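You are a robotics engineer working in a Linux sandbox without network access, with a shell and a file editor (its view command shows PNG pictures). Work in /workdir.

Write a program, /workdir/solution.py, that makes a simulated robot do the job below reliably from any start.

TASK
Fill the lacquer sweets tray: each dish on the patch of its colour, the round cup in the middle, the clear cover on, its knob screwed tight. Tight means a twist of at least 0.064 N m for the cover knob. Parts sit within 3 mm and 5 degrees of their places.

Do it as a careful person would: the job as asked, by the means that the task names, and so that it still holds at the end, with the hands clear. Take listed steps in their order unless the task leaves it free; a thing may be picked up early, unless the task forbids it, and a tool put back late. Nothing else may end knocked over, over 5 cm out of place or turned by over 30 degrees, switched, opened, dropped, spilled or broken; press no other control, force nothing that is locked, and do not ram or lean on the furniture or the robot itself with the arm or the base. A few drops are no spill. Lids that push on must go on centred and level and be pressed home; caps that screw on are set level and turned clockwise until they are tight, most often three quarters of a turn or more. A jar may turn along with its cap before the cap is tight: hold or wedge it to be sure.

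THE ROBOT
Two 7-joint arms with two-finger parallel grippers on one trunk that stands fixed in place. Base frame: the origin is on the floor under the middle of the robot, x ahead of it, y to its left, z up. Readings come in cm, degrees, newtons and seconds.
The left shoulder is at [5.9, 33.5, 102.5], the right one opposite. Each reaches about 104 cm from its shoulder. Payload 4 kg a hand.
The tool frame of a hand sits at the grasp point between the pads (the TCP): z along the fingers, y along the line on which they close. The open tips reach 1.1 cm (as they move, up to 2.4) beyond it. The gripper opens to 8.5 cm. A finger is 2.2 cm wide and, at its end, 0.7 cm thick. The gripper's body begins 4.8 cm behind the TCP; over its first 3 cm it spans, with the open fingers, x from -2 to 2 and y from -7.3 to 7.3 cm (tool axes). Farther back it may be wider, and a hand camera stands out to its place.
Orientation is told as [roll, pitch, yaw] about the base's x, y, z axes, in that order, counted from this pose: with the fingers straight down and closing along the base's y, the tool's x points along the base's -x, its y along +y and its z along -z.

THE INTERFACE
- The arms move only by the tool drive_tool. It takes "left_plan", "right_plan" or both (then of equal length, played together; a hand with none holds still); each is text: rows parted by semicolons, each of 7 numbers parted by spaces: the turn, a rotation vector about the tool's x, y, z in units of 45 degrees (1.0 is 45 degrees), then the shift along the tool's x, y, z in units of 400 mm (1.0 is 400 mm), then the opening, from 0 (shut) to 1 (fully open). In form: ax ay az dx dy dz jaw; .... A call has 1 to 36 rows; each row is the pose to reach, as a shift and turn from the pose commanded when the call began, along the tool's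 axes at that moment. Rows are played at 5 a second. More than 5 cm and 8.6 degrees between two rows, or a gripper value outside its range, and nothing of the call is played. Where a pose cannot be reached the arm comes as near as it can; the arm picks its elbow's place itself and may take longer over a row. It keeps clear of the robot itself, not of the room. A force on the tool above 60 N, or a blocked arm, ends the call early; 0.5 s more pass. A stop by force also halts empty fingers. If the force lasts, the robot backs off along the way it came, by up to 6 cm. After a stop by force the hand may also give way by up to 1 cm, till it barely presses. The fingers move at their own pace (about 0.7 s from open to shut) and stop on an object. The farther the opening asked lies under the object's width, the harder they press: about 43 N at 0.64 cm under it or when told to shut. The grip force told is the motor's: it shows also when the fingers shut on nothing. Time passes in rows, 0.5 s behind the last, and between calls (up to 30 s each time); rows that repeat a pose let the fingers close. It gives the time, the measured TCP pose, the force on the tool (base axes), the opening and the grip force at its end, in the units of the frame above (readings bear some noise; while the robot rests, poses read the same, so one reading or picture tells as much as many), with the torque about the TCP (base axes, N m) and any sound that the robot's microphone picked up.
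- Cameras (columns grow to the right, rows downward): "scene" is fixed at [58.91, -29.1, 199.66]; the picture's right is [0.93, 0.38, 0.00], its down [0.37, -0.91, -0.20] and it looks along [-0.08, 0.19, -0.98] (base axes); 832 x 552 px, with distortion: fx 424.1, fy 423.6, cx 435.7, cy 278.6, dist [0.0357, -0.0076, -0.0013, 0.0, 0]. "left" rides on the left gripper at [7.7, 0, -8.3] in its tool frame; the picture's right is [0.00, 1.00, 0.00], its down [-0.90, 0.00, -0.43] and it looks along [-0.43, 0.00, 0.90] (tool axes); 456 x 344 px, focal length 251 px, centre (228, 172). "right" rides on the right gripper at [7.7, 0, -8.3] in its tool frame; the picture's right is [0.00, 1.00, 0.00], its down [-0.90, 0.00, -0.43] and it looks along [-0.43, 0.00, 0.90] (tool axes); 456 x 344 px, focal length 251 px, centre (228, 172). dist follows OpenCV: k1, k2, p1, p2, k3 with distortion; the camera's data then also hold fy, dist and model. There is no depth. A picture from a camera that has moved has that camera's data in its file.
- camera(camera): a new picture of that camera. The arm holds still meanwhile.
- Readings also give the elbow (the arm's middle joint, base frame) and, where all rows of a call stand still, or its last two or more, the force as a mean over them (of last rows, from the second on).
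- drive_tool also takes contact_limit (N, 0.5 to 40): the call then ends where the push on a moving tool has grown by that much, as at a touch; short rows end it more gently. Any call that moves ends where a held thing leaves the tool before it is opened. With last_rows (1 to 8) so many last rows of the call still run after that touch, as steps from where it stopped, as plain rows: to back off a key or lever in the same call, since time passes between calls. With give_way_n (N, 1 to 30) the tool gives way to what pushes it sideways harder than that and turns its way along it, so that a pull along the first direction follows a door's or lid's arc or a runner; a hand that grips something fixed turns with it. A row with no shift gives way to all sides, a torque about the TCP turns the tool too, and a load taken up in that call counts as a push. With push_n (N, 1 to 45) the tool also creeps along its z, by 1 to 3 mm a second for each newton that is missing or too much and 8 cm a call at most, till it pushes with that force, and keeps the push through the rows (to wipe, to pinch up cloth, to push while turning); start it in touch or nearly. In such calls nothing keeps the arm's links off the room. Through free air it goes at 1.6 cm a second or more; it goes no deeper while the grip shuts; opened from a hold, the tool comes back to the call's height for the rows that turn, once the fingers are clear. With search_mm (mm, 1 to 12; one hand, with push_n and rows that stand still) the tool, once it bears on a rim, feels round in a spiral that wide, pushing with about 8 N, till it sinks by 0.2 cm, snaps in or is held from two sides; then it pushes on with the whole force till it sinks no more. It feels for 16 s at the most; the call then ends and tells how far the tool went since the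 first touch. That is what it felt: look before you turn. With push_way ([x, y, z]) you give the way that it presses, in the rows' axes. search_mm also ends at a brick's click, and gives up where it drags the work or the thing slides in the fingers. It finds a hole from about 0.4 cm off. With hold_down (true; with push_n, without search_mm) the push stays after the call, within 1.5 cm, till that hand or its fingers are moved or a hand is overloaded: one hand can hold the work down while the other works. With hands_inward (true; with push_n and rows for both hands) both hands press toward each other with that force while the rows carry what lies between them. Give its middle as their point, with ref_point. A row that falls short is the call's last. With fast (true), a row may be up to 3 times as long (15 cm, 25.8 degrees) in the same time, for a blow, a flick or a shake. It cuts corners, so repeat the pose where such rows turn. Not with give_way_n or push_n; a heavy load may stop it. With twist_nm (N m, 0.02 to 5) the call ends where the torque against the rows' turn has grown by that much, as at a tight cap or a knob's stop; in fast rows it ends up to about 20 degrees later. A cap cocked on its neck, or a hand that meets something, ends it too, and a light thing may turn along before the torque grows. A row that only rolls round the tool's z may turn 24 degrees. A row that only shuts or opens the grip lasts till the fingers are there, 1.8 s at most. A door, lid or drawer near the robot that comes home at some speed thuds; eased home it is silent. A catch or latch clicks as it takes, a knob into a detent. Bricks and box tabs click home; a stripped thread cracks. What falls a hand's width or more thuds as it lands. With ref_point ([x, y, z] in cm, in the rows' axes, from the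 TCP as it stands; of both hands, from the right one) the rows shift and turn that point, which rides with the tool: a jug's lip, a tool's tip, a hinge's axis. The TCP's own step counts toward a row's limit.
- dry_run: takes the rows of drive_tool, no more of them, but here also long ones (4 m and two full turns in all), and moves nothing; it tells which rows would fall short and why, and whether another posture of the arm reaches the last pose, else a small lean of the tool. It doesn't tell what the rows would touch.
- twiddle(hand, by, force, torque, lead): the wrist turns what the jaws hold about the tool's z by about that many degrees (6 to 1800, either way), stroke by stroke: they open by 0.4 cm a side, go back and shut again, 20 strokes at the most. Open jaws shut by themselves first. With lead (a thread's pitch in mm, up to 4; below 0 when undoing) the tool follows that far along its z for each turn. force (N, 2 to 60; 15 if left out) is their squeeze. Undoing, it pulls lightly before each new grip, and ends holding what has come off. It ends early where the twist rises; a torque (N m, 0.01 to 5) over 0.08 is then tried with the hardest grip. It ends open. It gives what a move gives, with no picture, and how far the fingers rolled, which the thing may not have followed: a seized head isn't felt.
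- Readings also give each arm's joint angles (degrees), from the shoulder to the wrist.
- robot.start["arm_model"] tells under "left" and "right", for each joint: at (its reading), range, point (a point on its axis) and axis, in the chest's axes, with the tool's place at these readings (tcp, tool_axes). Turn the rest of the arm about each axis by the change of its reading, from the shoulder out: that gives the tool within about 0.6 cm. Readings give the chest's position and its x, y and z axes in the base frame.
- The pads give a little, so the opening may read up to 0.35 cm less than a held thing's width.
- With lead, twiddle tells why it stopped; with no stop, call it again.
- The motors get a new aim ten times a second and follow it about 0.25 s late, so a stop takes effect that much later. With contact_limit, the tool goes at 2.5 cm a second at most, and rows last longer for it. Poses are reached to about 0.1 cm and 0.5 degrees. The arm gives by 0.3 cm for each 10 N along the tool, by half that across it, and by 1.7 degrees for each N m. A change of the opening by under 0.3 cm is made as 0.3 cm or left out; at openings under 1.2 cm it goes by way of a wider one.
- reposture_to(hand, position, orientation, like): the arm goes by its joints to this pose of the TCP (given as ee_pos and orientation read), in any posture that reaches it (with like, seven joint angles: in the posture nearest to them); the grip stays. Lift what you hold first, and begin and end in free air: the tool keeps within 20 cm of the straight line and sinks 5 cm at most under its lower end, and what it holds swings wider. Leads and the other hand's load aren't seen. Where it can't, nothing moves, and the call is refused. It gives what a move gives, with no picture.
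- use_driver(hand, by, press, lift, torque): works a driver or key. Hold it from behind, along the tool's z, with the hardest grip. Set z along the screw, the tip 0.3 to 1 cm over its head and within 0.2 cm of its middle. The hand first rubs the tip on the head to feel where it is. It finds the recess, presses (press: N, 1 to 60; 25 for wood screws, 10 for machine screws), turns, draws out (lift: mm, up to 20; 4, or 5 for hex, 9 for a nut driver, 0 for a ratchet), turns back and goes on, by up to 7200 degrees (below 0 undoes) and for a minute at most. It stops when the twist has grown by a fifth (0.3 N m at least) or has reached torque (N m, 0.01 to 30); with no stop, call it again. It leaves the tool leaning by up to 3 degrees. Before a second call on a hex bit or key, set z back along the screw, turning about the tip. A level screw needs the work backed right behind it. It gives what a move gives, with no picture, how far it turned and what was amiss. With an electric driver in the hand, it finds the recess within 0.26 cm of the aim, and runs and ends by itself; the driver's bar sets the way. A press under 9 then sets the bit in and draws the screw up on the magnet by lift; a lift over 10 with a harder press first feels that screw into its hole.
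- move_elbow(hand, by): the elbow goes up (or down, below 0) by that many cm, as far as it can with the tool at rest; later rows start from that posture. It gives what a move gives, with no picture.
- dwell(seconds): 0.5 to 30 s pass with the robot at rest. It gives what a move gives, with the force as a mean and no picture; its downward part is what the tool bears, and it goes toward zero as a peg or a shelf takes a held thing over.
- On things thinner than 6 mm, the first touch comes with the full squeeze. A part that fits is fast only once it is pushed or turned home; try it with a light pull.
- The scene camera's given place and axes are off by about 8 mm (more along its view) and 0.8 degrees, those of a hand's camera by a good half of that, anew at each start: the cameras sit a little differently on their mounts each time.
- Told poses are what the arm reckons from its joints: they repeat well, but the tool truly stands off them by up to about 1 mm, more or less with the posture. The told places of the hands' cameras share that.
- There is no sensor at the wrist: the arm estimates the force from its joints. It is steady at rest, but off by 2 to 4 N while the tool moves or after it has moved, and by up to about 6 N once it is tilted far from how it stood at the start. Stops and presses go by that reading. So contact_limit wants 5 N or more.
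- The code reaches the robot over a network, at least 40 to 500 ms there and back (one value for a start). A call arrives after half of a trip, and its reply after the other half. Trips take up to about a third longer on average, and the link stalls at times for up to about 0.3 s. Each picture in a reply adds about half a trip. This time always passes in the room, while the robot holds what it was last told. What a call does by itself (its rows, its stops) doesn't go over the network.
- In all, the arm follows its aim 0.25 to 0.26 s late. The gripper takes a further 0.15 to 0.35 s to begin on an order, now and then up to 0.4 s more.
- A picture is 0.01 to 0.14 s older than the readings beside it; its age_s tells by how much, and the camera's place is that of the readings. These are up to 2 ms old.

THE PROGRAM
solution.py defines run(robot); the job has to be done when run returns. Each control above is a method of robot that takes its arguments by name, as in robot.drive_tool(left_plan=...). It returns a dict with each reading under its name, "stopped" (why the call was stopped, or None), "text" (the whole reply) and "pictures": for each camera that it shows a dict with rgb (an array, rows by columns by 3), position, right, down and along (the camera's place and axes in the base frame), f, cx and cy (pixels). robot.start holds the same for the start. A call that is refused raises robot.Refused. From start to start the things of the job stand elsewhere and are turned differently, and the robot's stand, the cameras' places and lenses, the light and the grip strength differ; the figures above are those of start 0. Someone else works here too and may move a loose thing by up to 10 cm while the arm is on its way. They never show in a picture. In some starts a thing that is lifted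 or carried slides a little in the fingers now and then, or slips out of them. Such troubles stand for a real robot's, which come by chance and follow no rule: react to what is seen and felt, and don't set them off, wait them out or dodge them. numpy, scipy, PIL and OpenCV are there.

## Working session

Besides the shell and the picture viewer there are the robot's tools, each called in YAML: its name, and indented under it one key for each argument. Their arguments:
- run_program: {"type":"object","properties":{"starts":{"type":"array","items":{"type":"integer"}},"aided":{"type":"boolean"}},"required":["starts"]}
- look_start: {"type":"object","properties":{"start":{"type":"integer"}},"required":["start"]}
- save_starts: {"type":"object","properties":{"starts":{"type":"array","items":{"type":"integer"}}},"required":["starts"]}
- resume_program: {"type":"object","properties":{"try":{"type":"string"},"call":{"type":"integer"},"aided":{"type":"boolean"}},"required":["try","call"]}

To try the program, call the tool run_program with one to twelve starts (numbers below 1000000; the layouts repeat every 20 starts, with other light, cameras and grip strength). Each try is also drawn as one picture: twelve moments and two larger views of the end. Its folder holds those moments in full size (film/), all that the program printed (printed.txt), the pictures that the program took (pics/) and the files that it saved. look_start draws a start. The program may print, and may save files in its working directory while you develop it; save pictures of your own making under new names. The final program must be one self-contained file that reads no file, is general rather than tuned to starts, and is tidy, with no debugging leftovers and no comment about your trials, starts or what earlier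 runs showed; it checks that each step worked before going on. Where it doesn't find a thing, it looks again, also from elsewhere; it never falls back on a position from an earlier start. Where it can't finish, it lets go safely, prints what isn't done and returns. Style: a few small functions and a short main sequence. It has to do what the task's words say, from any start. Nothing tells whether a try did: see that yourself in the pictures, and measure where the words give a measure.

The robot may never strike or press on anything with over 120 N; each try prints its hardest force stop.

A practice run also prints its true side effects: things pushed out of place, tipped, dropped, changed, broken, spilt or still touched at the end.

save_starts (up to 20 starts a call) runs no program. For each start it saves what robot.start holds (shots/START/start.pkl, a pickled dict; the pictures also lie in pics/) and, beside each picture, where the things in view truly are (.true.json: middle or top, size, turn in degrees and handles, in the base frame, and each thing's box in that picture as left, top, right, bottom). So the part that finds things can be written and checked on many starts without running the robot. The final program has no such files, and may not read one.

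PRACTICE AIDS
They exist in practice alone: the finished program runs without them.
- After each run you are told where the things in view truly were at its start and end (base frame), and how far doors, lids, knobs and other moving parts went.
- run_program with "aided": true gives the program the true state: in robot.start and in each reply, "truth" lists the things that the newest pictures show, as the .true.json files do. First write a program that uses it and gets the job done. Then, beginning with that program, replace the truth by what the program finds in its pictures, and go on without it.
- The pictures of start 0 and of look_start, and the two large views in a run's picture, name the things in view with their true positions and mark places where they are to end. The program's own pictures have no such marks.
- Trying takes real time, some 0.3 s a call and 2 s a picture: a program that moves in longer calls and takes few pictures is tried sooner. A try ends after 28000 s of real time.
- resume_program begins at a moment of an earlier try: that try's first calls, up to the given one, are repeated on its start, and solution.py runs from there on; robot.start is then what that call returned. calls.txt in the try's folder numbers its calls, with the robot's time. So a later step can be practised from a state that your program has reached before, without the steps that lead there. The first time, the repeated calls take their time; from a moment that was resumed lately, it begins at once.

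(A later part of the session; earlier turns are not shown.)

```bash
cd /workdir; cat src/f_job.py src/z_debug.py; cat dev.py tune.py t8.py
```

```text
# ---------------------------------------------------------------- picking and placing

def best_grip(table, hand, thing, goal):
    """The grip, in the thing's frame, that leaves the hand most room and keeps the wrist off its limits."""
    obstacles, points = table.obstacles(thing), hand_points(thing.width + SLACK)

    def cost(grip):
        windings = [hand.winding(pose @ grip) for pose in ([thing.pose] if thing.is_round else [thing.pose, goal])]
        crowding = np.exp(-1.5 * obstacles.query(apply(thing.pose @ grip, points))[0]).sum()
        return crowding + .3 * sum(abs(wound - 180) > 170 for wound in windings) + abs(windings[0] - hand.wound) / 5000

    turns = range(0, 360, 15) if thing.is_round else (90, 270)
    return min((upright(0, 0, thing.grip + tip_length(thing.width), turn) for turn in turns), key=cost)


def reach_for(table, hand, thing, goal=None):
    """Bring the open fingers round a thing, after a last look from just above it."""
    hand.opening, over = thing.width + SLACK, upright(0, 0, thing.height - thing.grip + 1.5)
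    for _ in range(5):
        grip, expected = best_grip(table, hand, thing, goal), thing.pose
        travel(table, hand, expected @ over @ grip)
        if not table.spot(table.look(hand), thing):
            find(table, thing)
        elif norm(apply(expected, thing.body) - apply(thing.pose, thing.body), axis=1).max() < .8:
            hand.settle(thing.pose @ over @ grip)
            hand.move(thing.pose @ grip, step=.3, contact_limit=7)
            if (inv(thing.pose @ grip) @ hand.pose)[2, 3] < .3:
                return
            hand.rise(over[2, 3])
    raise Trouble(f'the fingers did not get round the {thing.name}')


def pick(table, hand, thing, goal=None):
    reach_for(table, hand, thing, goal)
    hand.grip(thing)
    thing.rest = None
    hand.rise(1.5)


def look_in_hand(table, hand):
    """Take a view and measure in it how the load sits in the fingers."""
    view, thing = table.look(hand), hand.load
    heights = view.cover_heights([])
    for reach in (.5, 1.2):
        pose, score = fit(view, thing, thing.pose, heights, LOOSE, reach)
        if score > SURE:
            thing.pose, hand.hold = pose, inv(hand.pose) @ pose
            break
    return view


def carry_over(table, hand, goal, height, wound=None):
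    """Carry the load to a height over its goal. A round load may arrive turned any way."""
    pose = raised(goal, height) @ inv(hand.hold)
    if hand.load.is_round:
        pose = hand.station(*pose[:3, 3], wound or np.clip(hand.wound, 20, 340))
    travel(table, hand, pose)


def lower(hand, goal, pause=.6):
    """Line the load up over its goal and lower it till it bears; gives how far above the goal it stopped."""
    if hand.load.is_round:
        goal = goal @ upright(0, 0, 0, yaw_of(inv(goal) @ hand.load.pose))
    for height, step in ((pause, .25), (-.5, .1)):
        hand.settle(raised(goal, hand.load.pose[2, 3] - goal[2, 3]) @ inv(hand.hold))
        hand.move(raised(goal, height) @ inv(hand.hold), step, contact_limit=6)
        if hand.stopped:
            break
    return hand.load.pose[2, 3] - goal[2, 3]


def let_go(hand):
    hand.release()
    hand.rise(5)


def set_aside(table, hand, *others):
    """Stand the load on the nearest free spot of the table that these hands reach too."""
    cells, thing = table.cells[:, :, 1], hand.load
    room = np.minimum(table.obstacles(thing).query(cells)[0], ndimage.distance_transform_edt(table.top())) - thing.radius
    merit = np.minimum(room, 4) - .03 * norm(cells - hand.pose[:3, 3], axis=2)
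    for each in (hand, *others):
        merit -= np.maximum(norm(cells[..., :2] - each.shoulder[:2, 3], axis=2) - 67, 0) * 9
    spot = upright(*cells.reshape(-1, 3)[merit.argmax(), :2], TABLE, yaw_of(thing.pose))
    carry_over(table, hand, spot, 4)
    look_in_hand(table, hand)
    lower(hand, spot)
    let_go(hand)


def into_tray(table, hand):
    """Set the load on its seat; the height at which it bears tells whether it is in."""
    thing, tray = hand.load, table.tray
    for _ in range(5):
        expected = tray.pose
        carry_over(table, hand, tray.pose @ thing.seat, 4)
        if not table.spot(look_in_hand(table, hand), tray, SURE - .1):
            find(table, tray)
        elif apart(expected, tray.pose) < 1:
            if lower(hand, tray.pose @ thing.seat, 1.5 if thing is table.cover else .6) < .2:
                return let_go(hand)
            hand.rise(2)
    raise Trouble(f'the {thing.name} does not go down on its seat')


def review(table, thing):
    """Look whether a thing sits on its seat, and note that."""
    find(table, thing, with_tray=True)
    off = inv(table.tray.pose @ thing.seat) @ thing.pose
    good = norm(off[:3, 3]) < .27 and tilt_of(off) < 2.5 and (thing.is_round or abs(yaw_of(off)) < 4)
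    thing.rest = thing.seat @ off if good else None
    table.tray.edges = tray_edges(table.dishes)
    return good


def bring(table, thing):
    """Take a thing to its seat, by way of a free spot if neither hand reaches both ends."""
    goal = table.tray.pose @ thing.seat
    hand = nearest_hand(table, thing.pose, goal)
    if not (reaches(hand, thing.pose) and reaches(hand, goal)):
        first, hand = nearest_hand(table, thing.pose), nearest_hand(table, goal)
        pick(table, first, thing, thing.pose)
        set_aside(table, first, hand)
    pick(table, hand, thing, goal)
    into_tray(table, hand)
    if not review(table, thing):
        raise Trouble(f'the {thing.name} is off its seat')


# ---------------------------------------------------------------- the knob

def turn_knob(hand, angle, pace, push):
    """Turn the knob clockwise under a push that holds the cover still; gives the angle at which it resisted, or None."""
    turned = hand.roll(angle, pace, wait=3, push_n=push, twist_nm=.2)
    return turned if hand.stopped else None


def regrip(hand, cover):
    """Wind the wrist back, by whole flutes of the knob, and take it anew."""
    axis = upright(*hand.pose[:2, 3], cover.pose[2, 3] + cover.grip + tip_length(cover.width))
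    if hand.load:
        hand.release()
    hand.roll(-30 * round(max((180 - hand.wound) * hand.sign + 150, 15) / 30))
    hand.move(axis @ upright(0, 0, 0, yaw_of(hand.pose)))
    hand.grip(cover)


def start_knob(table, knob):
    """Screw the knob part of the way on, so that the cover can be lifted by it."""
    cover = table.cover
    hand = nearest_hand(table, knob.pose, cover.pose)
    pick(table, hand, knob)
    for _ in range(5):
        expected = cover.pose
        carry_over(table, hand, cover.pose, STUD + 1.5, 180 + 155 * hand.sign)
        if not table.spot(look_in_hand(table, hand), cover):
            find(table, cover)
        elif apart(expected, cover.pose) < 1:
            lower(hand, raised(cover.pose, STUD - .18))
            turn_knob(hand, 300, 10, 8)
            down = hand.pose
            hand.rise(1.7)
            view = table.look(hand)
            pose, score = fit(view, cover, raised(cover.pose, .6), table.hiding(view, cover), LOOSE, .9)
            if score > SURE - .1 and pose[2, 3] > cover.pose[2, 3] + .6:
                break
    else:
        raise Trouble('the knob does not take the thread')
    hand.move(raised(down, -.3), .15, contact_limit=6)
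    table.things.remove(knob)
    add_knob(cover, knob)
    for _ in range(3):
        regrip(hand, cover)
        turn_knob(hand, 300, 20, 8)
    let_go(hand)


def tighten(table, cover):
    """Turn the knob till it has twice resisted at the same place."""
    hand, stops = nearest_hand(table, cover.pose), 0
    reach_for(table, hand, cover)
    for stroke in range(12):
        regrip(hand, cover)
        turned = turn_knob(hand, *((60, 2) if stops else (300, 10)), push=14 if stroke < 5 else 24)
        stops = 0 if turned is None else stops + 1 if turned < 20 else 1
        if stops == 2:
            break
    let_go(hand)
    if stops < 2 or not review(table, cover):
        raise Trouble('the knob is not tight')


# ---------------------------------------------------------------- the job

def make_safe(table):
    """Put down whatever is held and lift the hands clear."""
    for hand in table.hands:
        if hand.load:
            set_aside(table, hand)
        elif hand.pose[2, 3] < TABLE + 12:
            hand.rise(5)


def attempt(table, step, thing):
    """Do a step, and after any trouble look for the thing and begin the step anew."""
    for tries_left in range(4, -1, -1):
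        try:
            if thing.pose is None or tries_left < 4:
                find(table, thing)
            return step(table, thing)
        except Trouble as trouble:
            print(f'{trouble}; {tries_left} more tries')
            make_safe(table)
    raise Trouble(f'gave up on the {thing.name}')


def run(robot):
    table = Table(robot)
    try:
        survey(table)
        for name in ('purple', 'green', 'red', 'pink', 'blue', 'yellow'):
            attempt(table, bring, table.dishes[PATCHES.index(name)])
        attempt(table, bring, table.cup)
        attempt(table, start_knob, table.knob)
        attempt(table, bring, table.cover)
        attempt(table, tighten, table.cover)
    except (Trouble, robot.Refused) as trouble:
        print('Not done:', trouble)
    for hand in table.hands:
        park(table, hand)


# ======== development only ========
import pickle, time, builtins
_F = []
def _say(*a):
    if not _F: _F.append(open('debug.txt', 'w'))
    builtins.print(*a, file=_F[0], flush=True)
np.set_printoptions(suppress=True, linewidth=200, precision=2)
def print(*a):
    builtins.print(*a); _say('!!', *a)
_LOG = {'looks': [], 'n': 0}
def _p(p): return 'None' if p is None else f'({p[0,3]:.2f},{p[1,3]:.2f},{p[2,3]:.2f} y{yaw_of(p):.1f} t{tilt_of(p):.1f})'
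_play = Hand.play
def _dplay(self, rows, **g):
    try: _play(self, rows, **g)
    finally:
        _LOG['n'] += 1
        r = _LOG['last']
        extra = [l for l in r['text'].split('\n') if not any(l.startswith(k) for k in ('left joints', 'right joints', 't:', 'left_', 'right_', 'chest', 'left mean', 'right mean', 'stopped'))]
        _say(f"  {_LOG['n']} t{r['t']} {self.side[0]} n{len(rows)} {_p(self.pose)} w{self.wound:.0f} j7 {r[self.side+'_joint angles'][6]} jaw {self.width} {self.squeeze} F{r[self.side+'_ft_force']} Tz {r[self.side+'_wrist_torque'][2]} {g or ''} {(self.stopped or '')[:150]} {extra or ''}")
Hand.play = _dplay
_look = Table.look
def _dlook(self, hand):
    v = _look(self, hand); _LOG['n'] += 1
    _LOG['looks'].append(dict(n=_LOG['n'], side=hand.side, pic=_LOG['last']['pictures'][hand.side], width=hand.width, camera=hand.camera, hand=hand.pose, load=hand.load and hand.load.name, hold=hand.hold,
                              poses={t.name: t.pose for t in self.things}, rests={t.name: t.rest for t in self.things}, truth=_LOG['last'].get('truth')))
    _say(f"  {_LOG['n']} LOOK {hand.side}")
    return v
Table.look = _dlook
_search = Table.search
def _dsearch(self, view, thing):
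    r = _search(self, view, thing); _say(f'     search {thing.name} {_p(r[0])} {r[1]:.2f}'); return r
Table.search = _dsearch
def _trace(name):
    f = globals()[name]
    def g(*a, **k):
        _say('>', name, *[getattr(x, 'name', getattr(x, 'side', '')) for x in a])
        r = f(*a, **k)
        if name == 'calibrate': _say('   mount', a[1].camera[:3, 3], turn_of(a[1].camera), 'tray', _p(a[0].tray.pose), bool(r))
        elif name == 'review': o = inv(a[0].tray.pose @ a[1].seat) @ a[1].pose; _say('   < review', a[1].name, r, _p(o))
        elif isinstance(r, (bool, float, np.bool_, np.floating)): _say('   <', name, r)
        return r
    globals()[name] = g
for _n in ('calibrate', 'find', 'pick', 'into_tray', 'bring', 'review', 'start_knob', 'tighten', 'set_aside', 'lower', 'let_go', 'turn_knob', 'make_safe'):
    if _n in globals(): _trace(_n)
if 'look_in_hand' in globals():
    _lih = look_in_hand
    def look_in_hand(table, hand, *a):
        b = hand.hold
        try: return _lih(table, hand, *a)
        finally: _say('     hold', _p(b), '->', _p(hand.hold), turn_of(inv(b) @ hand.hold))
_fit = fit
def fit(view, thing, *a, **k):
    r = _fit(view, thing, *a, **k)
    import sys
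    if sys._getframe(1).f_code.co_name not in ('refit', '<listcomp>'): _say(f'     fit {thing.name} {_p(r[0])} {r[1]:.2f}')
    return r
class _Robot:
    def __init__(s, r): s.r, s.start, s.Refused = r, r.start, r.Refused
    def __getattr__(s, k):
        def f(**a):
            _LOG['last'] = getattr(s.r, k)(**a); return _LOG['last']
        return f
_init = Table.__init__
def _dinit(self, robot): _init(self, robot); _LOG['table'] = self
Table.__init__ = _dinit
_run = run
def run(robot):
    t0 = time.process_time()
    try: _run(_Robot(robot))
    finally:
        t = _LOG['table']
        pickle.dump(dict(looks=_LOG['looks'], start=robot.start, solid=t.solid, poses={x.name: x.pose for x in t.things}, cameras=[h.camera for h in t.hands]), open('log.pkl', 'wb'))
        _say('cpu', time.process_time() - t0, 'calls', _LOG['n'], 'looks', len(_LOG['looks']))
        for x in t.things: _say(x.name, _p(x.pose))
import pickle,glob,sys,json
exec(open('/workdir/clean.py').read())
np.set_printoptions(suppress=True,linewidth=200,precision=2)
def load(run): return pickle.load(open(sorted(glob.glob(f'/workdir/runs/{run}*'))[0]+'/log.pkl','rb'))
class FakeRobot:
    def __init__(s,start): s.start=start
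def P(p): return 'None' if p is None else f'({p[0,3]:.2f},{p[1,3]:.2f},{p[2,3]:.2f} y{yaw_of(p):.1f} t{tilt_of(p):.1f})'
def state(L,n):
    k=[x for x in L['looks'] if x['n']==n][0]
    t=Table(FakeRobot(L['start']))
    for x in t.things: x.pose,x.rest=k['poses'].get(x.name),k['rests'].get(x.name)
    if 'knob' not in k['poses']: add_knob(t.cover,t.knob); t.things.remove(t.knob)
    t.tray.edges=tray_edges(t.dishes)
    h=t.hands[k['side']=='right']; h.pose,h.width=k['hand'],k['width']
    if 'cameras' in L: h.camera=L['cameras'][k['side']=='right']
    else:
        e=np.eye(4); e[:3]=np.transpose([k['pic'][q] for q in ('right','down','along','position')]); h.camera=inv(h.pose)@frame(e[:3,3],turn_of(e))@L['mounts'][k['side']=='right']
    return t,View(k['pic'],h),k
def overlay(v,k,items,z=3,crop=None):
    im=cv2.resize(k['pic']['rgb'][...,::-1].copy(),None,fx=z,fy=z,interpolation=cv2.INTER_CUBIC)
    for thing,pose,H in items:
        e=moved(thing.edges,pose); f,s=shows(e,v,H); e2=only(e,s)
        if not s.any(): continue
        sp,nm,ok=match(e2,v,2.); pr=v.project(e2.at); d=np.abs(((pr-sp)*nm).sum(1))
        pix=v.focal/norm(pose[:3,3]-v.eye[:3,3])
        for p,o,dd in zip(pr,ok,d): cv2.circle(im,tuple((((p+.5)*z-.5)*4).round().astype(int)),5,(0,255,0) if o and dd<max(.9,.07*pix) else (0,200,255) if o else (0,0,255),-1,cv2.LINE_AA,2)
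    if crop: im=im[crop[1]*z:crop[3]*z,crop[0]*z:crop[2]*z]
    return im
from dev import *
def old3():
    log=pickle.load(open('runs/003_start5/log.pkl','rb')); m=np.load('m5b.npy')[:6]; out=[]
    class H: pass
    for tag,r in log:
        p=r['pictures']['right']; e=np.eye(4); e[:3]=np.transpose([p[q] for q in ('right','down','along','position')]); e=frame(e[:3,3],turn_of(e))
        C=frame((7.65,0,-8.35),(0,-25.5,0))@frame(turn=(0,0,90)); h=H(); h.pose=e@inv(C)@DOWN; h.camera=DOWN@C@frame(m[:3],m[3:]); h.width=8.5
        out.append((tag,View(p,h),dict(pic=p)))
    return out
def tune(make,p0,items,reach=(3,3,2,2),prior=.3):
    """items: (view, pose, free dofs, heights)"""
    p=np.array(p0,float); ch=[np.zeros(6) for _ in items]
    for R in reach:
        obs=[]
        for (v,pose,free,H),c in zip(items,ch):
            e=moved(make(*p),pose@frame(c[:3],c[3:])); f,s=shows(e,v,H); sp,nm,ok=match(only(e,s),v,R); obs.append((s,sp,nm,ok))
        def res(x):
            E=make(*x[:len(p)]); o=len(p); out=[]
            for (v,pose,free,H),c,(s,sp,nm,ok) in zip(items,ch,obs):
                c[list(free)]=x[o:o+len(free)]; o+=len(free)
                out.append(((v.project(apply(pose@frame(c[:3],c[3:]),E.at[s]))-sp)*nm).sum(1)[ok])
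            return np.concatenate(out+[(x[:len(p)]-p0)/prior])
        r=least_squares(res,np.concatenate([p]+[c[list(i[2])] for i,c in zip(items,ch)]),loss='cauchy',f_scale=.4); p=r.x[:len(p)]; q=res(r.x)
    print('params',np.round(p,3).tolist(),'median res',np.median(np.abs(q)).round(2),'agree',(np.abs(q)<.9).sum(),'of',sum(o[0].sum() for o in obs))
    return p,[i[1]@frame(c[:3],c[3:]) for i,c in zip(items,ch)]
from tune import *
L=load('012'); items=[]
for n,fr in ((33,(0,1)),(330,(0,1)),(360,(0,1)),(370,(0,1)),(382,(0,1)),(384,(0,1))):
    t,v,k=state(L,n); c=t.cover
    if c.pose is None: c.pose=upright(44.3,-36.8,82)
    if n==370: c.pose=upright(46.03,6.86,86.8)
    items.append((v,c.pose,fr,t.hiding(v,c)))
for tag,v,k in old3()[-6:]: items.append((v,upright(55.5,-42.87,82),(0,1),v.cover_heights([])))
def band(ro,ri,z0,z1):
    o,i=[arc(ro,count=96)],[arc(ri,count=96)]
    return join(outline(o,z1,'brass',RIM),outline(o,z0,'brass',(.05,1)),outline(i,z0,'brass',(.05,1),hole=True),outline(i,z1,'brass',RIM,hole=True))
p,poses=tune(band,(9.5,9.12,0,.5),items); print([P(x) for x in poses])
fixed=[(v,q,(),H) for (v,_,_,H),q in zip(items,poses)]
for lim in ((-1,-.3),(-.3,.05),(-1,.05)):
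  tune(lambda r,z: outline([arc(r,count=96)],z,'glass',lim),(9.4,4.),fixed,reach=(8,5,3,2,2),prior=1)
pre=[x for n,x in enumerate(fixed) if n in (0,1) or n>5]
tune(lambda r,a,b: join(outline([arc(r)],a,'brass',RIM),outline([arc(r)],b,'brass',(.05,1))),(1.39,5.27,4.85),pre)
```

```bash
cd /workdir; ls runs; ls runs/012*; sed -n 55,135p runs/012*/debug.txt | cut -c1-220
```

```text
002_start1
003_start5
004_start5
005_start5
006_start5
007_start5
008_start5
009_start5
010_start1
010_start4
011_start1
011_start4
012_start1
013_start1
calls.txt
debug.txt
film
film.png
log.pkl
pics
printed.txt
solution.py
  30 LOOK right
  31 t61.3 r n20 (39.99,-43.97,107.97 y-70.5 t0.0) w53 j7 128.3 jaw 8.52 0.2 F[-1.7, -1.2, -0.7] Tz 0.18   
  32 t63.0 r n6 (40.02,-43.97,108.00 y-32.0 t0.2) w15 j7 166.5 jaw 8.52 0.1 F[-0.5, -2.3, -2.7] Tz 0.19   
  33 LOOK right
     search red dish (48.27,25.64,82.00 y6.0 t0.0) 0.37
     search red dish (48.55,25.34,82.00 y4.4 t0.0) 0.37
     search red dish (48.69,25.56,82.00 y5.8 t0.0) 0.51
     search red dish (53.19,6.69,82.80 y-116.2 t0.0) 0.23
     search red dish None 0.00
     search red dish None 0.00
     search yellow dish (40.76,39.68,82.00 y124.2 t0.0) 0.57
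     search yellow dish (40.87,39.57,82.00 y124.5 t0.0) 0.49
     search yellow dish (40.93,39.65,82.00 y124.8 t0.0) 0.65
     search yellow dish (48.51,12.88,82.80 y63.1 t0.0) 0.35
     search yellow dish (62.99,-31.07,82.00 y-67.9 t0.0) 0.28
     search yellow dish (61.37,-32.74,82.00 y21.4 t0.0) 0.29
     search green dish (41.91,13.44,82.00 y-118.6 t0.0) 0.35
     search green dish (42.49,14.09,82.80 y1.8 t0.0) 0.20
     search green dish None 0.00
     search green dish (50.37,-9.22,82.00 y18.4 t0.0) 0.82
     search green dish (50.13,-9.53,82.00 y18.7 t0.0) 0.89
     search green dish (66.83,-32.64,82.00 y110.1 t0.0) 0.27
     search pink dish (37.89,24.47,82.00 y-179.0 t0.0) 0.85
     search pink dish (37.89,24.43,82.00 y-179.0 t0.0) 0.71
     search pink dish (38.05,24.43,82.00 y-179.2 t0.0) 0.71
     search pink dish (40.21,3.63,82.80 y-174.3 t0.0) 0.22
     search pink dish None 0.00
     search pink dish None 0.00
     search blue dish (60.51,32.10,82.00 y90.6 t0.0) 0.77
     search blue dish (60.76,32.02,82.00 y89.7 t0.0) 0.90
     search blue dish (60.83,32.21,82.00 y91.8 t0.0) 0.83
     search blue dish (41.85,-0.62,82.00 y123.4 t0.0) 0.29
     search blue dish None 0.00
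     search blue dish None 0.00
     search purple dish (49.76,1.25,82.80 y-58.1 t0.0) 0.24
     search purple dish None 0.00
     search purple dish None 0.00
     search purple dish (39.42,-12.56,82.00 y-13.6 t0.0) 0.95
     search purple dish (39.19,-12.89,82.00 y-13.4 t0.0) 0.96
     search purple dish None 0.00
     search cup (78.94,19.88,82.00 y0.0 t0.0) 0.09
     search cup (66.96,22.53,82.00 y0.0 t0.0) 0.43
     search cup (69.06,54.92,82.00 y0.0 t0.0) 0.36
     search cup (51.78,-19.88,82.00 y0.0 t0.0) 0.85
     search cup (51.57,-20.16,82.00 y0.0 t0.0) 0.91
     search cup (50.91,-19.80,82.00 y0.0 t0.0) 0.69
     search cover (46.91,-4.29,82.00 y0.0 t0.0) 0.11
     search cover (36.42,11.38,82.00 y0.0 t0.0) 0.16
     search cover (29.10,65.08,82.00 y0.0 t0.0) 0.04
     search cover (44.96,-36.63,82.00 y0.0 t0.0) 0.75
     search cover (44.75,-36.93,82.00 y0.0 t0.0) 0.86
     search cover (44.14,-36.59,82.00 y0.0 t0.0) 0.93
     search knob (28.96,-4.50,82.00 y0.0 t0.0) 0.21
     search knob (17.94,50.73,82.00 y0.0 t0.0) 0.28
     search knob (28.74,73.42,82.00 y0.0 t0.0) 0.24
     search knob (38.00,-20.97,82.00 y0.0 t0.0) 0.96
     search knob (37.68,-21.20,82.00 y0.0 t0.0) 0.90
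     search knob (28.64,-40.28,82.00 y0.0 t0.0) 0.21
> bring  purple dish
> pick  right purple dish 
  34 t80.3 r n20 (39.25,-12.99,88.33 y-21.0 t0.4) w53 j7 122.8 jaw 6.65 0.0 F[0.9, -2.0, -0.8] Tz 0.1   
  35 t83.2 r n12 (39.19,-12.97,88.32 y-103.7 t0.3) w135 j7 52.8 jaw 6.65 0.0 F[0.3, -1.9, 1.4] Tz 0.01   
  36 LOOK right
     search purple dish (39.40,-12.38,82.00 y-13.5 t0.0) 0.99
  37 t84.1 r n1 (39.44,-12.39,88.53 y-103.6 t0.3) w136 j7 52.2 jaw 6.65 0.0 F[-1.3, -2.8, -1.2] Tz 0.25   
  38 t86.6 r n10 (39.44,-12.39,85.47 y-103.2 t0.2) w135 j7 53.5 jaw 6.65 0.0 F[0.4, -2.6, 0.6] Tz 0.1 {'contact_limit': 7}  
  39 t88.0 r n1 (39.46,-12.39,85.49 y-103.1 t0.2) w135 j7 53.5 jaw 5.71 33.3 F[0.2, -2.5, 1.9] Tz 0.09   
  40 t88.7 r n1 (39.38,-12.42,87.02 y-103.1 t0.2) w135 j7 52.9 jaw 5.71 32.9 F[-1.6, -2.1, -3.3] Tz 0.1   
> into_tray  right
  41 t89.7 r n2 (39.36,-12.43,89.54 y-103.1 t0.4) w135 j7 51.8 jaw 5.71 32.9 F[0.0, -0.9, -3.3] Tz 0.09   
  42 t93.3 r n15 (49.29,2.07,90.17 y-146.7 t0.2) w186 j7 6.0 jaw 5.68 32.9 F[-1.7, 1.0, -0.5] Tz 0.09   
  43 LOOK right
     fit purple dish (49.07,2.06,86.53 y-56.8 t1.5) 0.82
     hold (0.01,-0.07,-3.49 y89.6 t0.2) -> (0.19,-0.09,-3.64 y89.9 t1.3) [-0.84  0.75  0.25]
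     search tray (45.92,6.72,82.00 y3.1 t0.0) 0.94
> lower right  
  44 t94.1 r n1 (49.20,1.90,90.19 y-146.7 t1.3) w186 j7 5.1 jaw 5.68 32.8 F[-0.5, 0.4, -1.3] Tz 0.1   
  45 t94.9 r n1 (49.21,1.92,90.17 y-146.7 t1.3) w186 j7 5.1 jaw 5.68 32.6 F[1.4, -0.2, -1.3] Tz 0.08   
  46 t95.7 r n1 (49.14,1.99,90.16 y-146.7 t1.4) w186 j7 5.4 jaw 5.68 32.7 F[0.9, -0.6, -0.8] Tz 0.08   
  47 t96.4 r n1 (49.11,2.03,90.15 y-147.2 t1.6) w187 j7 4.5 jaw 5.68 32.8 F[-0.7, 0.4, -0.8] Tz 0.03   
  48 t97.2 r n1 (49.17,1.90,90.22 y-146.7 t1.4) w186 j7 5.5 jaw 5.68 32.1 F[-0.4, -1.5, -1.5] Tz 0.08   
```

```bash
cd /workdir; sed -n 415,470p runs/012*/debug.txt | cut -c1-220; cat runs/012*/printed.txt | head -40; cat sheet.py
```

```text
  212 LOOK left
     search tray (46.03,6.95,82.00 y1.3 t0.0) 0.51
  213 t321.2 l n5 (48.48,12.01,90.70 y153.2 t0.3) w180 j7 13.7 jaw 5.68 29.6 F[1.5, -1.5, 2.3] Tz 0.21   
  214 LOOK left
     fit yellow dish (48.89,11.76,87.10 y59.6 t2.0) 0.83
     hold (-0.29,0.01,-3.63 y-92.1 t1.4) -> (-0.48,0.02,-3.60 y-93.6 t1.7) [ 0.11  0.38 -1.56]
     search tray (46.07,6.91,82.00 y1.4 t0.0) 0.39
> find  tray
  215 t323.1 l n5 (46.06,6.94,92.05 y146.7 t0.3) w180 j7 11.2 jaw 5.68 30.0 F[-0.9, -1.4, 1.5] Tz 0.07   
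  216 LOOK left
     search tray (46.03,6.94,82.00 y1.4 t0.0) 0.50
!! the yellow dish does not go down on its seat; 4 more tries
> make_safe 
> set_aside  left
  217 t326.6 l n13 (37.41,-8.75,89.69 y146.5 t0.2) w200 j7 -8.0 jaw 5.64 35.5 F[0.1, -1.0, 1.5] Tz 0.19   
  218 LOOK left
     fit yellow dish (37.78,-9.02,86.05 y52.8 t1.8) 1.00
     hold (-0.48,0.02,-3.60 y-93.6 t1.7) -> (-0.46,0.01,-3.64 y-93.7 t1.6) [ 0.82 -0.05 -0.04]
> lower left 
  219 t327.4 l n1 (37.64,-8.83,89.64 y146.6 t1.8) w200 j7 -9.6 jaw 5.64 36.2 F[1.2, -1.5, 2.6] Tz 0.08   
  220 t328.2 l n1 (37.48,-8.77,89.70 y146.5 t1.7) w200 j7 -9.6 jaw 5.64 36.3 F[-1.5, -2.0, 2.1] Tz 0.18   
  221 t328.9 l n1 (37.54,-8.84,89.67 y147.0 t1.7) w200 j7 -10.1 jaw 5.64 36.7 F[0.5, -1.9, 1.9] Tz 0.14   
  222 t332.3 l n14 (37.49,-8.79,86.31 y147.0 t1.2) w200 j7 -9.1 jaw 5.64 36.7 F[-0.2, -1.6, 3.2] Tz 0.11 {'contact_limit': 6}  
  223 t333.0 l n1 (37.64,-8.85,86.30 y146.5 t1.8) w200 j7 -9.0 jaw 5.64 36.5 F[-1.2, -1.1, 1.3] Tz 0.1   
  224 t333.8 l n1 (37.48,-8.81,86.25 y146.5 t1.8) w200 j7 -9.1 jaw 5.64 36.3 F[0.1, -1.1, 0.5] Tz 0.08   
  225 t334.6 l n1 (37.52,-8.80,86.35 y147.0 t1.8) w200 j7 -9.6 jaw 5.64 36.4 F[1.0, 0.4, 1.4] Tz 0.09   
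  226 t337.3 l n13 (37.60,-8.84,85.58 y147.0 t1.2) w200 j7 -8.9 jaw 5.64 36.6 F[-2.0, -2.0, 5.1] Tz 0.14 {'contact_limit': 6} stopped in row 11 (left hand): the force on the tool changed by as much as was asked; the comm
   < lower -0.05412464475386969
> let_go left
  227 t338.4 l n1 (37.60,-8.84,85.58 y147.0 t1.2) w200 j7 -8.9 jaw 6.68 0.0 F[-1.9, -2.3, 4.8] Tz 0.14   
  228 t339.6 l n3 (37.49,-8.89,90.61 y147.0 t1.2) w200 j7 -10.4 jaw 6.68 0.0 F[-1.0, 0.3, 2.2] Tz 0.03   
> find  yellow dish
  229 t340.7 l n3 (38.02,-9.00,92.96 y147.4 t0.1) w200 j7 -10.1 jaw 6.68 0.1 F[-0.4, -1.5, 1.8] Tz 0.04   
  230 LOOK left
     search yellow dish (38.10,-9.15,82.00 y53.0 t0.0) 0.82
> bring  yellow dish
> pick  left yellow dish 
  231 t342.2 l n4 (38.10,-9.21,88.43 y142.8 t0.2) w196 j7 -5.5 jaw 6.68 0.1 F[0.4, -0.7, 1.2] Tz -0.05   
  232 LOOK left
     search yellow dish (38.10,-9.12,82.00 y52.9 t0.0) 0.88
  233 t343.2 l n1 (38.09,-9.01,88.38 y142.8 t0.3) w196 j7 -5.1 jaw 6.68 0.0 F[-0.6, -0.4, 1.2] Tz 0.02   
  234 t343.9 l n1 (38.17,-9.11,88.51 y142.8 t0.2) w196 j7 -5.2 jaw 6.68 0.1 F[0.1, -0.3, 0.7] Tz -0.03   
  235 t344.7 l n1 (38.06,-9.18,88.48 y143.3 t0.4) w196 j7 -6.0 jaw 6.68 0.1 F[-1.6, -0.4, 2.4] Tz -0.01   
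  236 t345.4 l n1 (38.12,-9.16,88.45 y142.8 t0.2) w196 j7 -5.2 jaw 6.68 0.0 F[0.3, -0.9, 3.3] Tz 0.13   
  237 t348.0 l n10 (38.12,-9.08,85.49 y142.8 t0.2) w196 j7 -4.7 jaw 6.68 0.1 F[0.6, -1.3, 3.2] Tz 0.33 {'contact_limit': 7}  
  238 t349.3 l n1 (38.04,-9.11,85.63 y142.8 t0.2) w196 j7 -5.1 jaw 5.71 30.2 F[0.6, -0.6, 4.2] Tz 0.16   
  239 t350.1 l n1 (38.04,-9.04,87.01 y142.8 t0.2) w196 j7 -4.6 jaw 5.71 30.7 F[-0.7, -1.1, -0.8] Tz 0.04   
> into_tray  left
  240 t351.3 l n2 (38.06,-9.12,90.72 y142.8 t0.2) w196 j7 -5.6 jaw 4.76 0.0 F[-0.4, -0.6, 1.2] Tz 0.19  stopped in row 2 (left hand): the held thing left the tool; the commanded pose is now the measured one 
!! the yellow dish slipped out of the fingers; 3 more tries
> make_safe 
  241 t352.4 l n3 (38.04,-9.08,95.76 y142.8 t0.2) w196 j7 -6.8 jaw 4.76 0.0 F[-0.3, -1.1, 1.1] Tz -0.02   
> find  yellow dish
  242 t353.6 l n3 (38.16,-9.17,98.05 y142.8 t0.2) w196 j7 -7.2 jaw 4.76 0.2 F[0.4, -1.8, 3.1] Tz 0.12   
  243 LOOK left
     search yellow dish (37.22,-8.22,82.00 y43.6 t0.0) 0.68
the yellow dish does not go down on its seat; 4 more tries
the yellow dish slipped out of the fingers; 3 more tries
the yellow dish does not go down on its seat; 2 more tries
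the cover was not found; 4 more tries
the cover was not found; 3 more tries
the cover was not found; 2 more tries
the cover was not found; 1 more tries
the cover was not found; 0 more tries
Not done: gave up on the cover
import sys,glob,cv2,numpy as np
run=sorted(glob.glob(f'runs/{sys.argv[1]}*'))[0]
fs=[f for f in sorted(glob.glob(run+'/pics/*.png'),key=lambda f:int(f.split('/')[-1].split('_')[0])) if 'scene' not in f]
num=lambda f:int(f.split('/')[-1].split('_')[0])
a,b=(int(v) for v in sys.argv[2].split('-')); fs=[f for f in fs if a<=num(f)<=b]
k=float(sys.argv[3]) if len(sys.argv)>3 else 1; n=int(sys.argv[4]) if len(sys.argv)>4 else 4
ims=[]
for f in fs:
    im=cv2.resize(cv2.imread(f),None,fx=k,fy=k,interpolation=cv2.INTER_CUBIC if k>1 else cv2.INTER_AREA); cv2.putText(im,f.split('/')[-1][:-4],(5,18),0,.6,(0,255,255),2); ims.append(im)
while len(ims)%n: ims.append(0*ims[0])
cv2.imwrite('v/s.png',np.vstack([np.hstack(ims[i:i+n]) for i in range(0,len(ims),n)]))
```

View /workdir/start0/pics/000_scene.png

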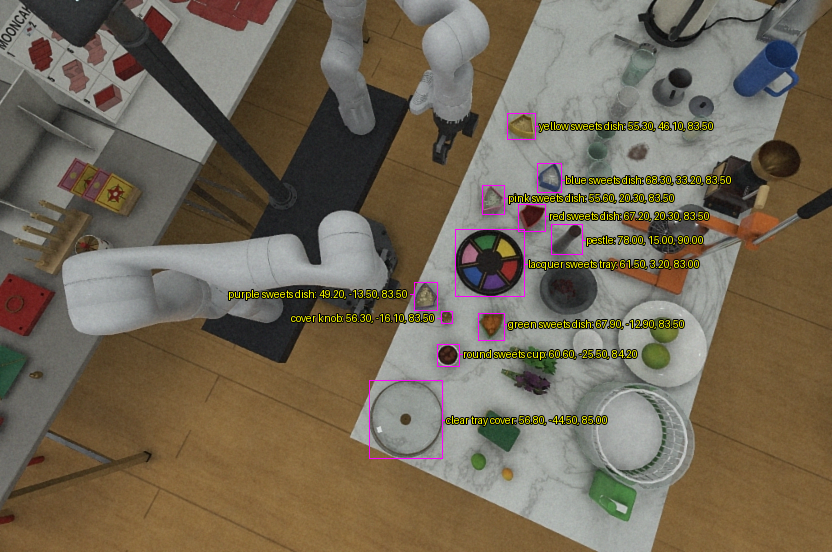

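```bash
cd /workdir; grep -nE "^> (bring|start_knob|tighten)|< lower|< review|hold|search tray|!!" runs/012*/debug.txt | sed -n 12,140p | cut -c1-170; cat runs/013*/debug.txt | head -30 | cut -c1-200
```

```text
113:> bring  purple dish
128:     hold (0.01,-0.07,-3.49 y89.6 t0.2) -> (0.19,-0.09,-3.64 y89.9 t1.3) [-0.84  0.75  0.25]
129:     search tray (45.92,6.72,82.00 y3.1 t0.0) 0.94
138:   < lower -0.06122166401762286
146:     search tray (45.84,6.93,82.00 y2.8 t0.0) 0.94
148:   < review purple dish True (-0.19,0.02,0.00 y-0.2 t0.0)
149:> bring  green dish
168:     hold (0.01,0.10,-3.54 y90.1 t0.4) -> (0.22,0.07,-3.65 y90.2 t0.2) [-0.53  0.17  0.08]
169:     search tray (46.10,7.12,82.00 y2.7 t0.0) 0.93
178:   < lower 0.7677065054761556
184:     hold (0.22,0.07,-3.65 y90.2 t0.2) -> (0.46,0.08,-4.04 y87.8 t0.7) [-0.17  0.6  -2.4 ]
185:     search tray (46.09,7.11,82.00 y2.7 t0.0) 0.92
199:   < lower 0.262914791473591
205:     hold (0.46,0.08,-4.04 y87.8 t0.7) -> (0.52,0.05,-4.39 y87.6 t0.9) [-0.36 -0.12 -0.16]
206:     search tray (46.08,7.12,82.00 y2.7 t0.0) 0.93
211:   < lower -0.0677866665036646
219:     search tray (46.11,7.14,82.00 y2.8 t0.0) 0.94
221:   < review green dish True (0.02,0.01,0.00 y-0.2 t0.0)
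222:> bring  red dish
239:     hold (-0.03,-0.00,-3.58 y-89.8 t0.1) -> (-0.06,-0.11,-3.49 y-90.7 t0.3) [-0.26  0.02 -0.86]
240:     search tray (46.10,6.95,82.00 y1.4 t0.0) 0.76
248:   < lower 0.4448056889759613
254:     hold (-0.06,-0.11,-3.49 y-90.7 t0.3) -> (-0.45,-0.08,-3.56 y-93.7 t1.3) [-0.75  0.84 -3.04]
255:     search tray (46.10,6.93,82.00 y1.4 t0.0) 0.61
260:   < lower -0.07090087627599928
268:     search tray (46.08,6.95,82.00 y1.3 t0.0) 0.62
270:   < review red dish True (0.03,-0.03,0.00 y0.4 t0.0)
271:> bring  pink dish
285:     hold (0.07,0.05,-3.61 y90.1 t0.4) -> (0.09,-0.10,-3.68 y90.0 t0.6) [ 0.2   0.84 -0.12]
286:     search tray (46.06,6.99,82.00 y1.3 t0.0) 0.43
291:     search tray (46.08,7.00,82.00 y1.4 t0.0) 0.66
295:     hold (0.09,-0.10,-3.68 y90.0 t0.6) -> (0.10,-0.10,-3.70 y90.0 t0.4) [ 0.03 -0.28  0.04]
296:     search tray (46.07,6.99,82.00 y1.3 t0.0) 0.43
300:     search tray (46.08,6.96,82.00 y1.4 t0.0) 0.64
304:     hold (0.10,-0.10,-3.70 y90.0 t0.4) -> (0.10,-0.13,-3.66 y90.2 t0.4) [0.02 0.08 0.11]
305:     search tray (46.07,7.00,82.00 y1.4 t0.0) 0.53
313:   < lower -0.03923707129962395
321:     search tray (46.07,6.99,82.00 y1.4 t0.0) 0.58
323:   < review pink dish True (-0.03,0.07,0.00 y0.0 t0.0)
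324:> bring  blue dish
343:     hold (-0.01,0.05,-3.61 y-89.7 t0.2) -> (0.31,0.08,-3.72 y-88.6 t0.9) [0.21 0.66 1.13]
344:     search tray (46.06,6.97,82.00 y1.4 t0.0) 0.78
352:   < lower -0.09688823663691437
360:     search tray (46.05,6.97,82.00 y1.4 t0.0) 0.73
362:   < review blue dish True (-0.02,-0.09,0.00 y0.2 t0.0)
363:> bring  yellow dish
380:     hold (0.05,0.00,-3.55 y-90.0 t0.1) -> (0.00,-0.03,-3.61 y-90.1 t0.8) [-0.38  0.57 -0.09]
381:     search tray (46.06,6.91,82.00 y1.4 t0.0) 0.39
386:     search tray (46.03,6.92,82.00 y1.4 t0.0) 0.46
389:     search tray (46.02,6.89,82.00 y1.2 t0.0) 0.66
393:     hold (0.00,-0.03,-3.61 y-90.1 t0.8) -> (0.00,-0.01,-3.63 y-90.1 t1.0) [-0.03  0.19  0.07]
394:     search tray (46.05,6.91,82.00 y1.4 t0.0) 0.38
398:     search tray (46.05,6.95,82.00 y1.3 t0.0) 0.52
402:     hold (0.00,-0.01,-3.63 y-90.1 t1.0) -> (-0.27,-0.01,-3.64 y-92.1 t1.2) [ 0.01  0.24 -2.04]
403:     search tray (46.03,6.90,82.00 y1.4 t0.0) 0.39
407:     search tray (46.06,6.95,82.00 y1.3 t0.0) 0.52
411:     hold (-0.27,-0.01,-3.64 y-92.1 t1.2) -> (-0.29,0.01,-3.63 y-92.1 t1.4) [-0.08  0.17  0.04]
412:     search tray (46.06,6.91,82.00 y1.4 t0.0) 0.39
416:     search tray (46.03,6.95,82.00 y1.3 t0.0) 0.51
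420:     hold (-0.29,0.01,-3.63 y-92.1 t1.4) -> (-0.48,0.02,-3.60 y-93.6 t1.7) [ 0.11  0.38 -1.56]
421:     search tray (46.07,6.91,82.00 y1.4 t0.0) 0.39
425:     search tray (46.03,6.94,82.00 y1.4 t0.0) 0.50
426:!! the yellow dish does not go down on its seat; 4 more tries
432:     hold (-0.48,0.02,-3.60 y-93.6 t1.7) -> (-0.46,0.01,-3.64 y-93.7 t1.6) [ 0.82 -0.05 -0.04]
442:   < lower -0.05412464475386969
450:> bring  yellow dish
464:!! the yellow dish slipped out of the fingers; 3 more tries
471:> bring  yellow dish
485:     hold (0.06,-0.04,-3.61 y-90.1 t0.4) -> (0.03,-0.01,-3.70 y-89.6 t0.9) [-0.45  0.78  0.5 ]
486:     search tray (46.04,6.91,82.00 y1.4 t0.0) 0.39
490:     search tray (46.04,6.95,82.00 y1.3 t0.0) 0.52
494:     hold (0.03,-0.01,-3.70 y-89.6 t0.9) -> (-0.01,-0.03,-3.67 y-89.6 t0.7) [-0.03 -0.21 -0.  ]
495:     search tray (46.08,6.92,82.00 y1.4 t0.0) 0.38
499:     search tray (46.04,6.94,82.00 y1.3 t0.0) 0.51
503:     hold (-0.01,-0.03,-3.67 y-89.6 t0.7) -> (0.01,-0.02,-3.70 y-89.5 t0.7) [-0.04  0.06  0.03]
504:     search tray (46.06,6.91,82.00 y1.4 t0.0) 0.40
508:     search tray (46.03,6.93,82.00 y1.3 t0.0) 0.55
512:     hold (0.01,-0.02,-3.70 y-89.5 t0.7) -> (0.02,-0.02,-3.67 y-89.5 t0.9) [0.1  0.21 0.07]
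513:     search tray (46.04,6.90,82.00 y1.4 t0.0) 0.39
517:     search tray (46.04,6.97,82.00 y1.3 t0.0) 0.54
521:     hold (0.02,-0.02,-3.67 y-89.5 t0.9) -> (0.27,0.00,-3.85 y-86.7 t1.0) [-0.72 -0.19  2.79]
522:     search tray (46.06,6.91,82.00 y1.4 t0.0) 0.41
527:     search tray (46.02,6.96,82.00 y1.4 t0.0) 0.51
528:!! the yellow dish does not go down on its seat; 2 more tries
534:     hold (0.27,0.00,-3.85 y-86.7 t1.0) -> (0.41,-0.04,-3.87 y-86.0 t1.2) [1.13 0.39 0.69]
539:   < lower -0.010412677420532646
547:> bring  yellow dish
561:     hold (-0.06,-0.03,-3.51 y-90.0 t0.3) -> (-0.12,0.02,-3.37 y-90.6 t0.6) [-0.48  0.82 -0.56]
562:     search tray (46.05,6.88,82.00 y1.4 t0.0) 0.64
567:   < lower -0.023634596082487747
575:     search tray (46.06,6.93,82.00 y1.3 t0.0) 0.55
577:   < review yellow dish True (-0.03,-0.02,0.00 y-0.2 t0.0)
578:> bring  cup
597:     hold (-0.04,-0.11,-5.15 y0.2 t0.1) -> (-0.03,0.07,-5.17 y0.2 t0.5) [ 0.18  0.41 -0.  ]
598:     search tray (45.93,6.98,82.00 y2.7 t0.0) 0.80
606:   < lower -0.028614618815836934
614:     search tray (45.96,6.96,82.00 y2.7 t0.0) 0.74
616:   < review cup True (0.06,0.05,0.00 y23.2 t0.0)
617:> start_knob  knob
631:     hold (0.02,0.01,-3.52 y14.8 t0.1) -> (-0.18,-0.01,-3.26 y14.8 t0.5) [-0.52 -0.27  0.  ]
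641:   < lower 0.2183101509674401
669:> bring  cover
686:     hold (-0.02,-0.04,-8.98 y149.9 t0.1) -> (0.03,0.02,-8.87 y149.9 t0.8) [-0.01 -0.7   0.  ]
687:     search tray (45.94,6.96,82.00 y2.7 t0.0) 0.68
697:   < lower 0.14865826640888713
705:     search tray (45.95,6.96,82.00 y2.6 t0.0) 0.69
709:     search tray (45.95,6.97,82.00 y2.6 t0.0) 0.64
714:     search tray (45.94,7.03,82.00 y2.6 t0.0) 0.78
719:     search tray (45.93,6.96,82.00 y2.6 t0.0) 0.67
727:     search tray (46.15,6.86,82.00 y1.3 t0.0) 0.73
731:     search tray (46.15,6.86,82.00 y1.3 t0.0) 0.00
734:     search tray (46.13,6.80,82.00 y1.2 t0.0) 0.41
738:     search tray (20.77,24.27,82.00 y-48.0 t0.0) 0.04
742:     search tray (59.48,71.16,82.00 y56.0 t0.0) 0.04
745:     search tray (46.03,6.99,82.00 y1.1 t0.0) 0.46
750:     search tray (45.24,6.91,82.00 y2.0 t0.0) 0.29
753:     search tray (46.03,6.99,82.00 y1.1 t0.0) 0.00
756:     search tray (46.03,6.99,82.00 y1.1 t0.0) 0.00
759:     search tray (46.03,6.99,82.00 y1.1 t0.0) 0.00
763:     search tray (46.03,6.99,82.00 y1.1 t0.0) 0.00
766:     search tray (45.51,7.32,82.00 y2.1 t0.0) 0.53
768:!! the cover was not found; 4 more tries
814:> bring  cover
967:!! the cover was not found; 3 more tries
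1013:> bring  cover
1119:!! the cover was not found; 2 more tries
1175:!! the cover was not found; 1 more tries
1231:!! the cover was not found; 0 more tries
1233:!! Not done: gave up on the covercat: 'runs/013*/debug.txt': No such file or directory
```

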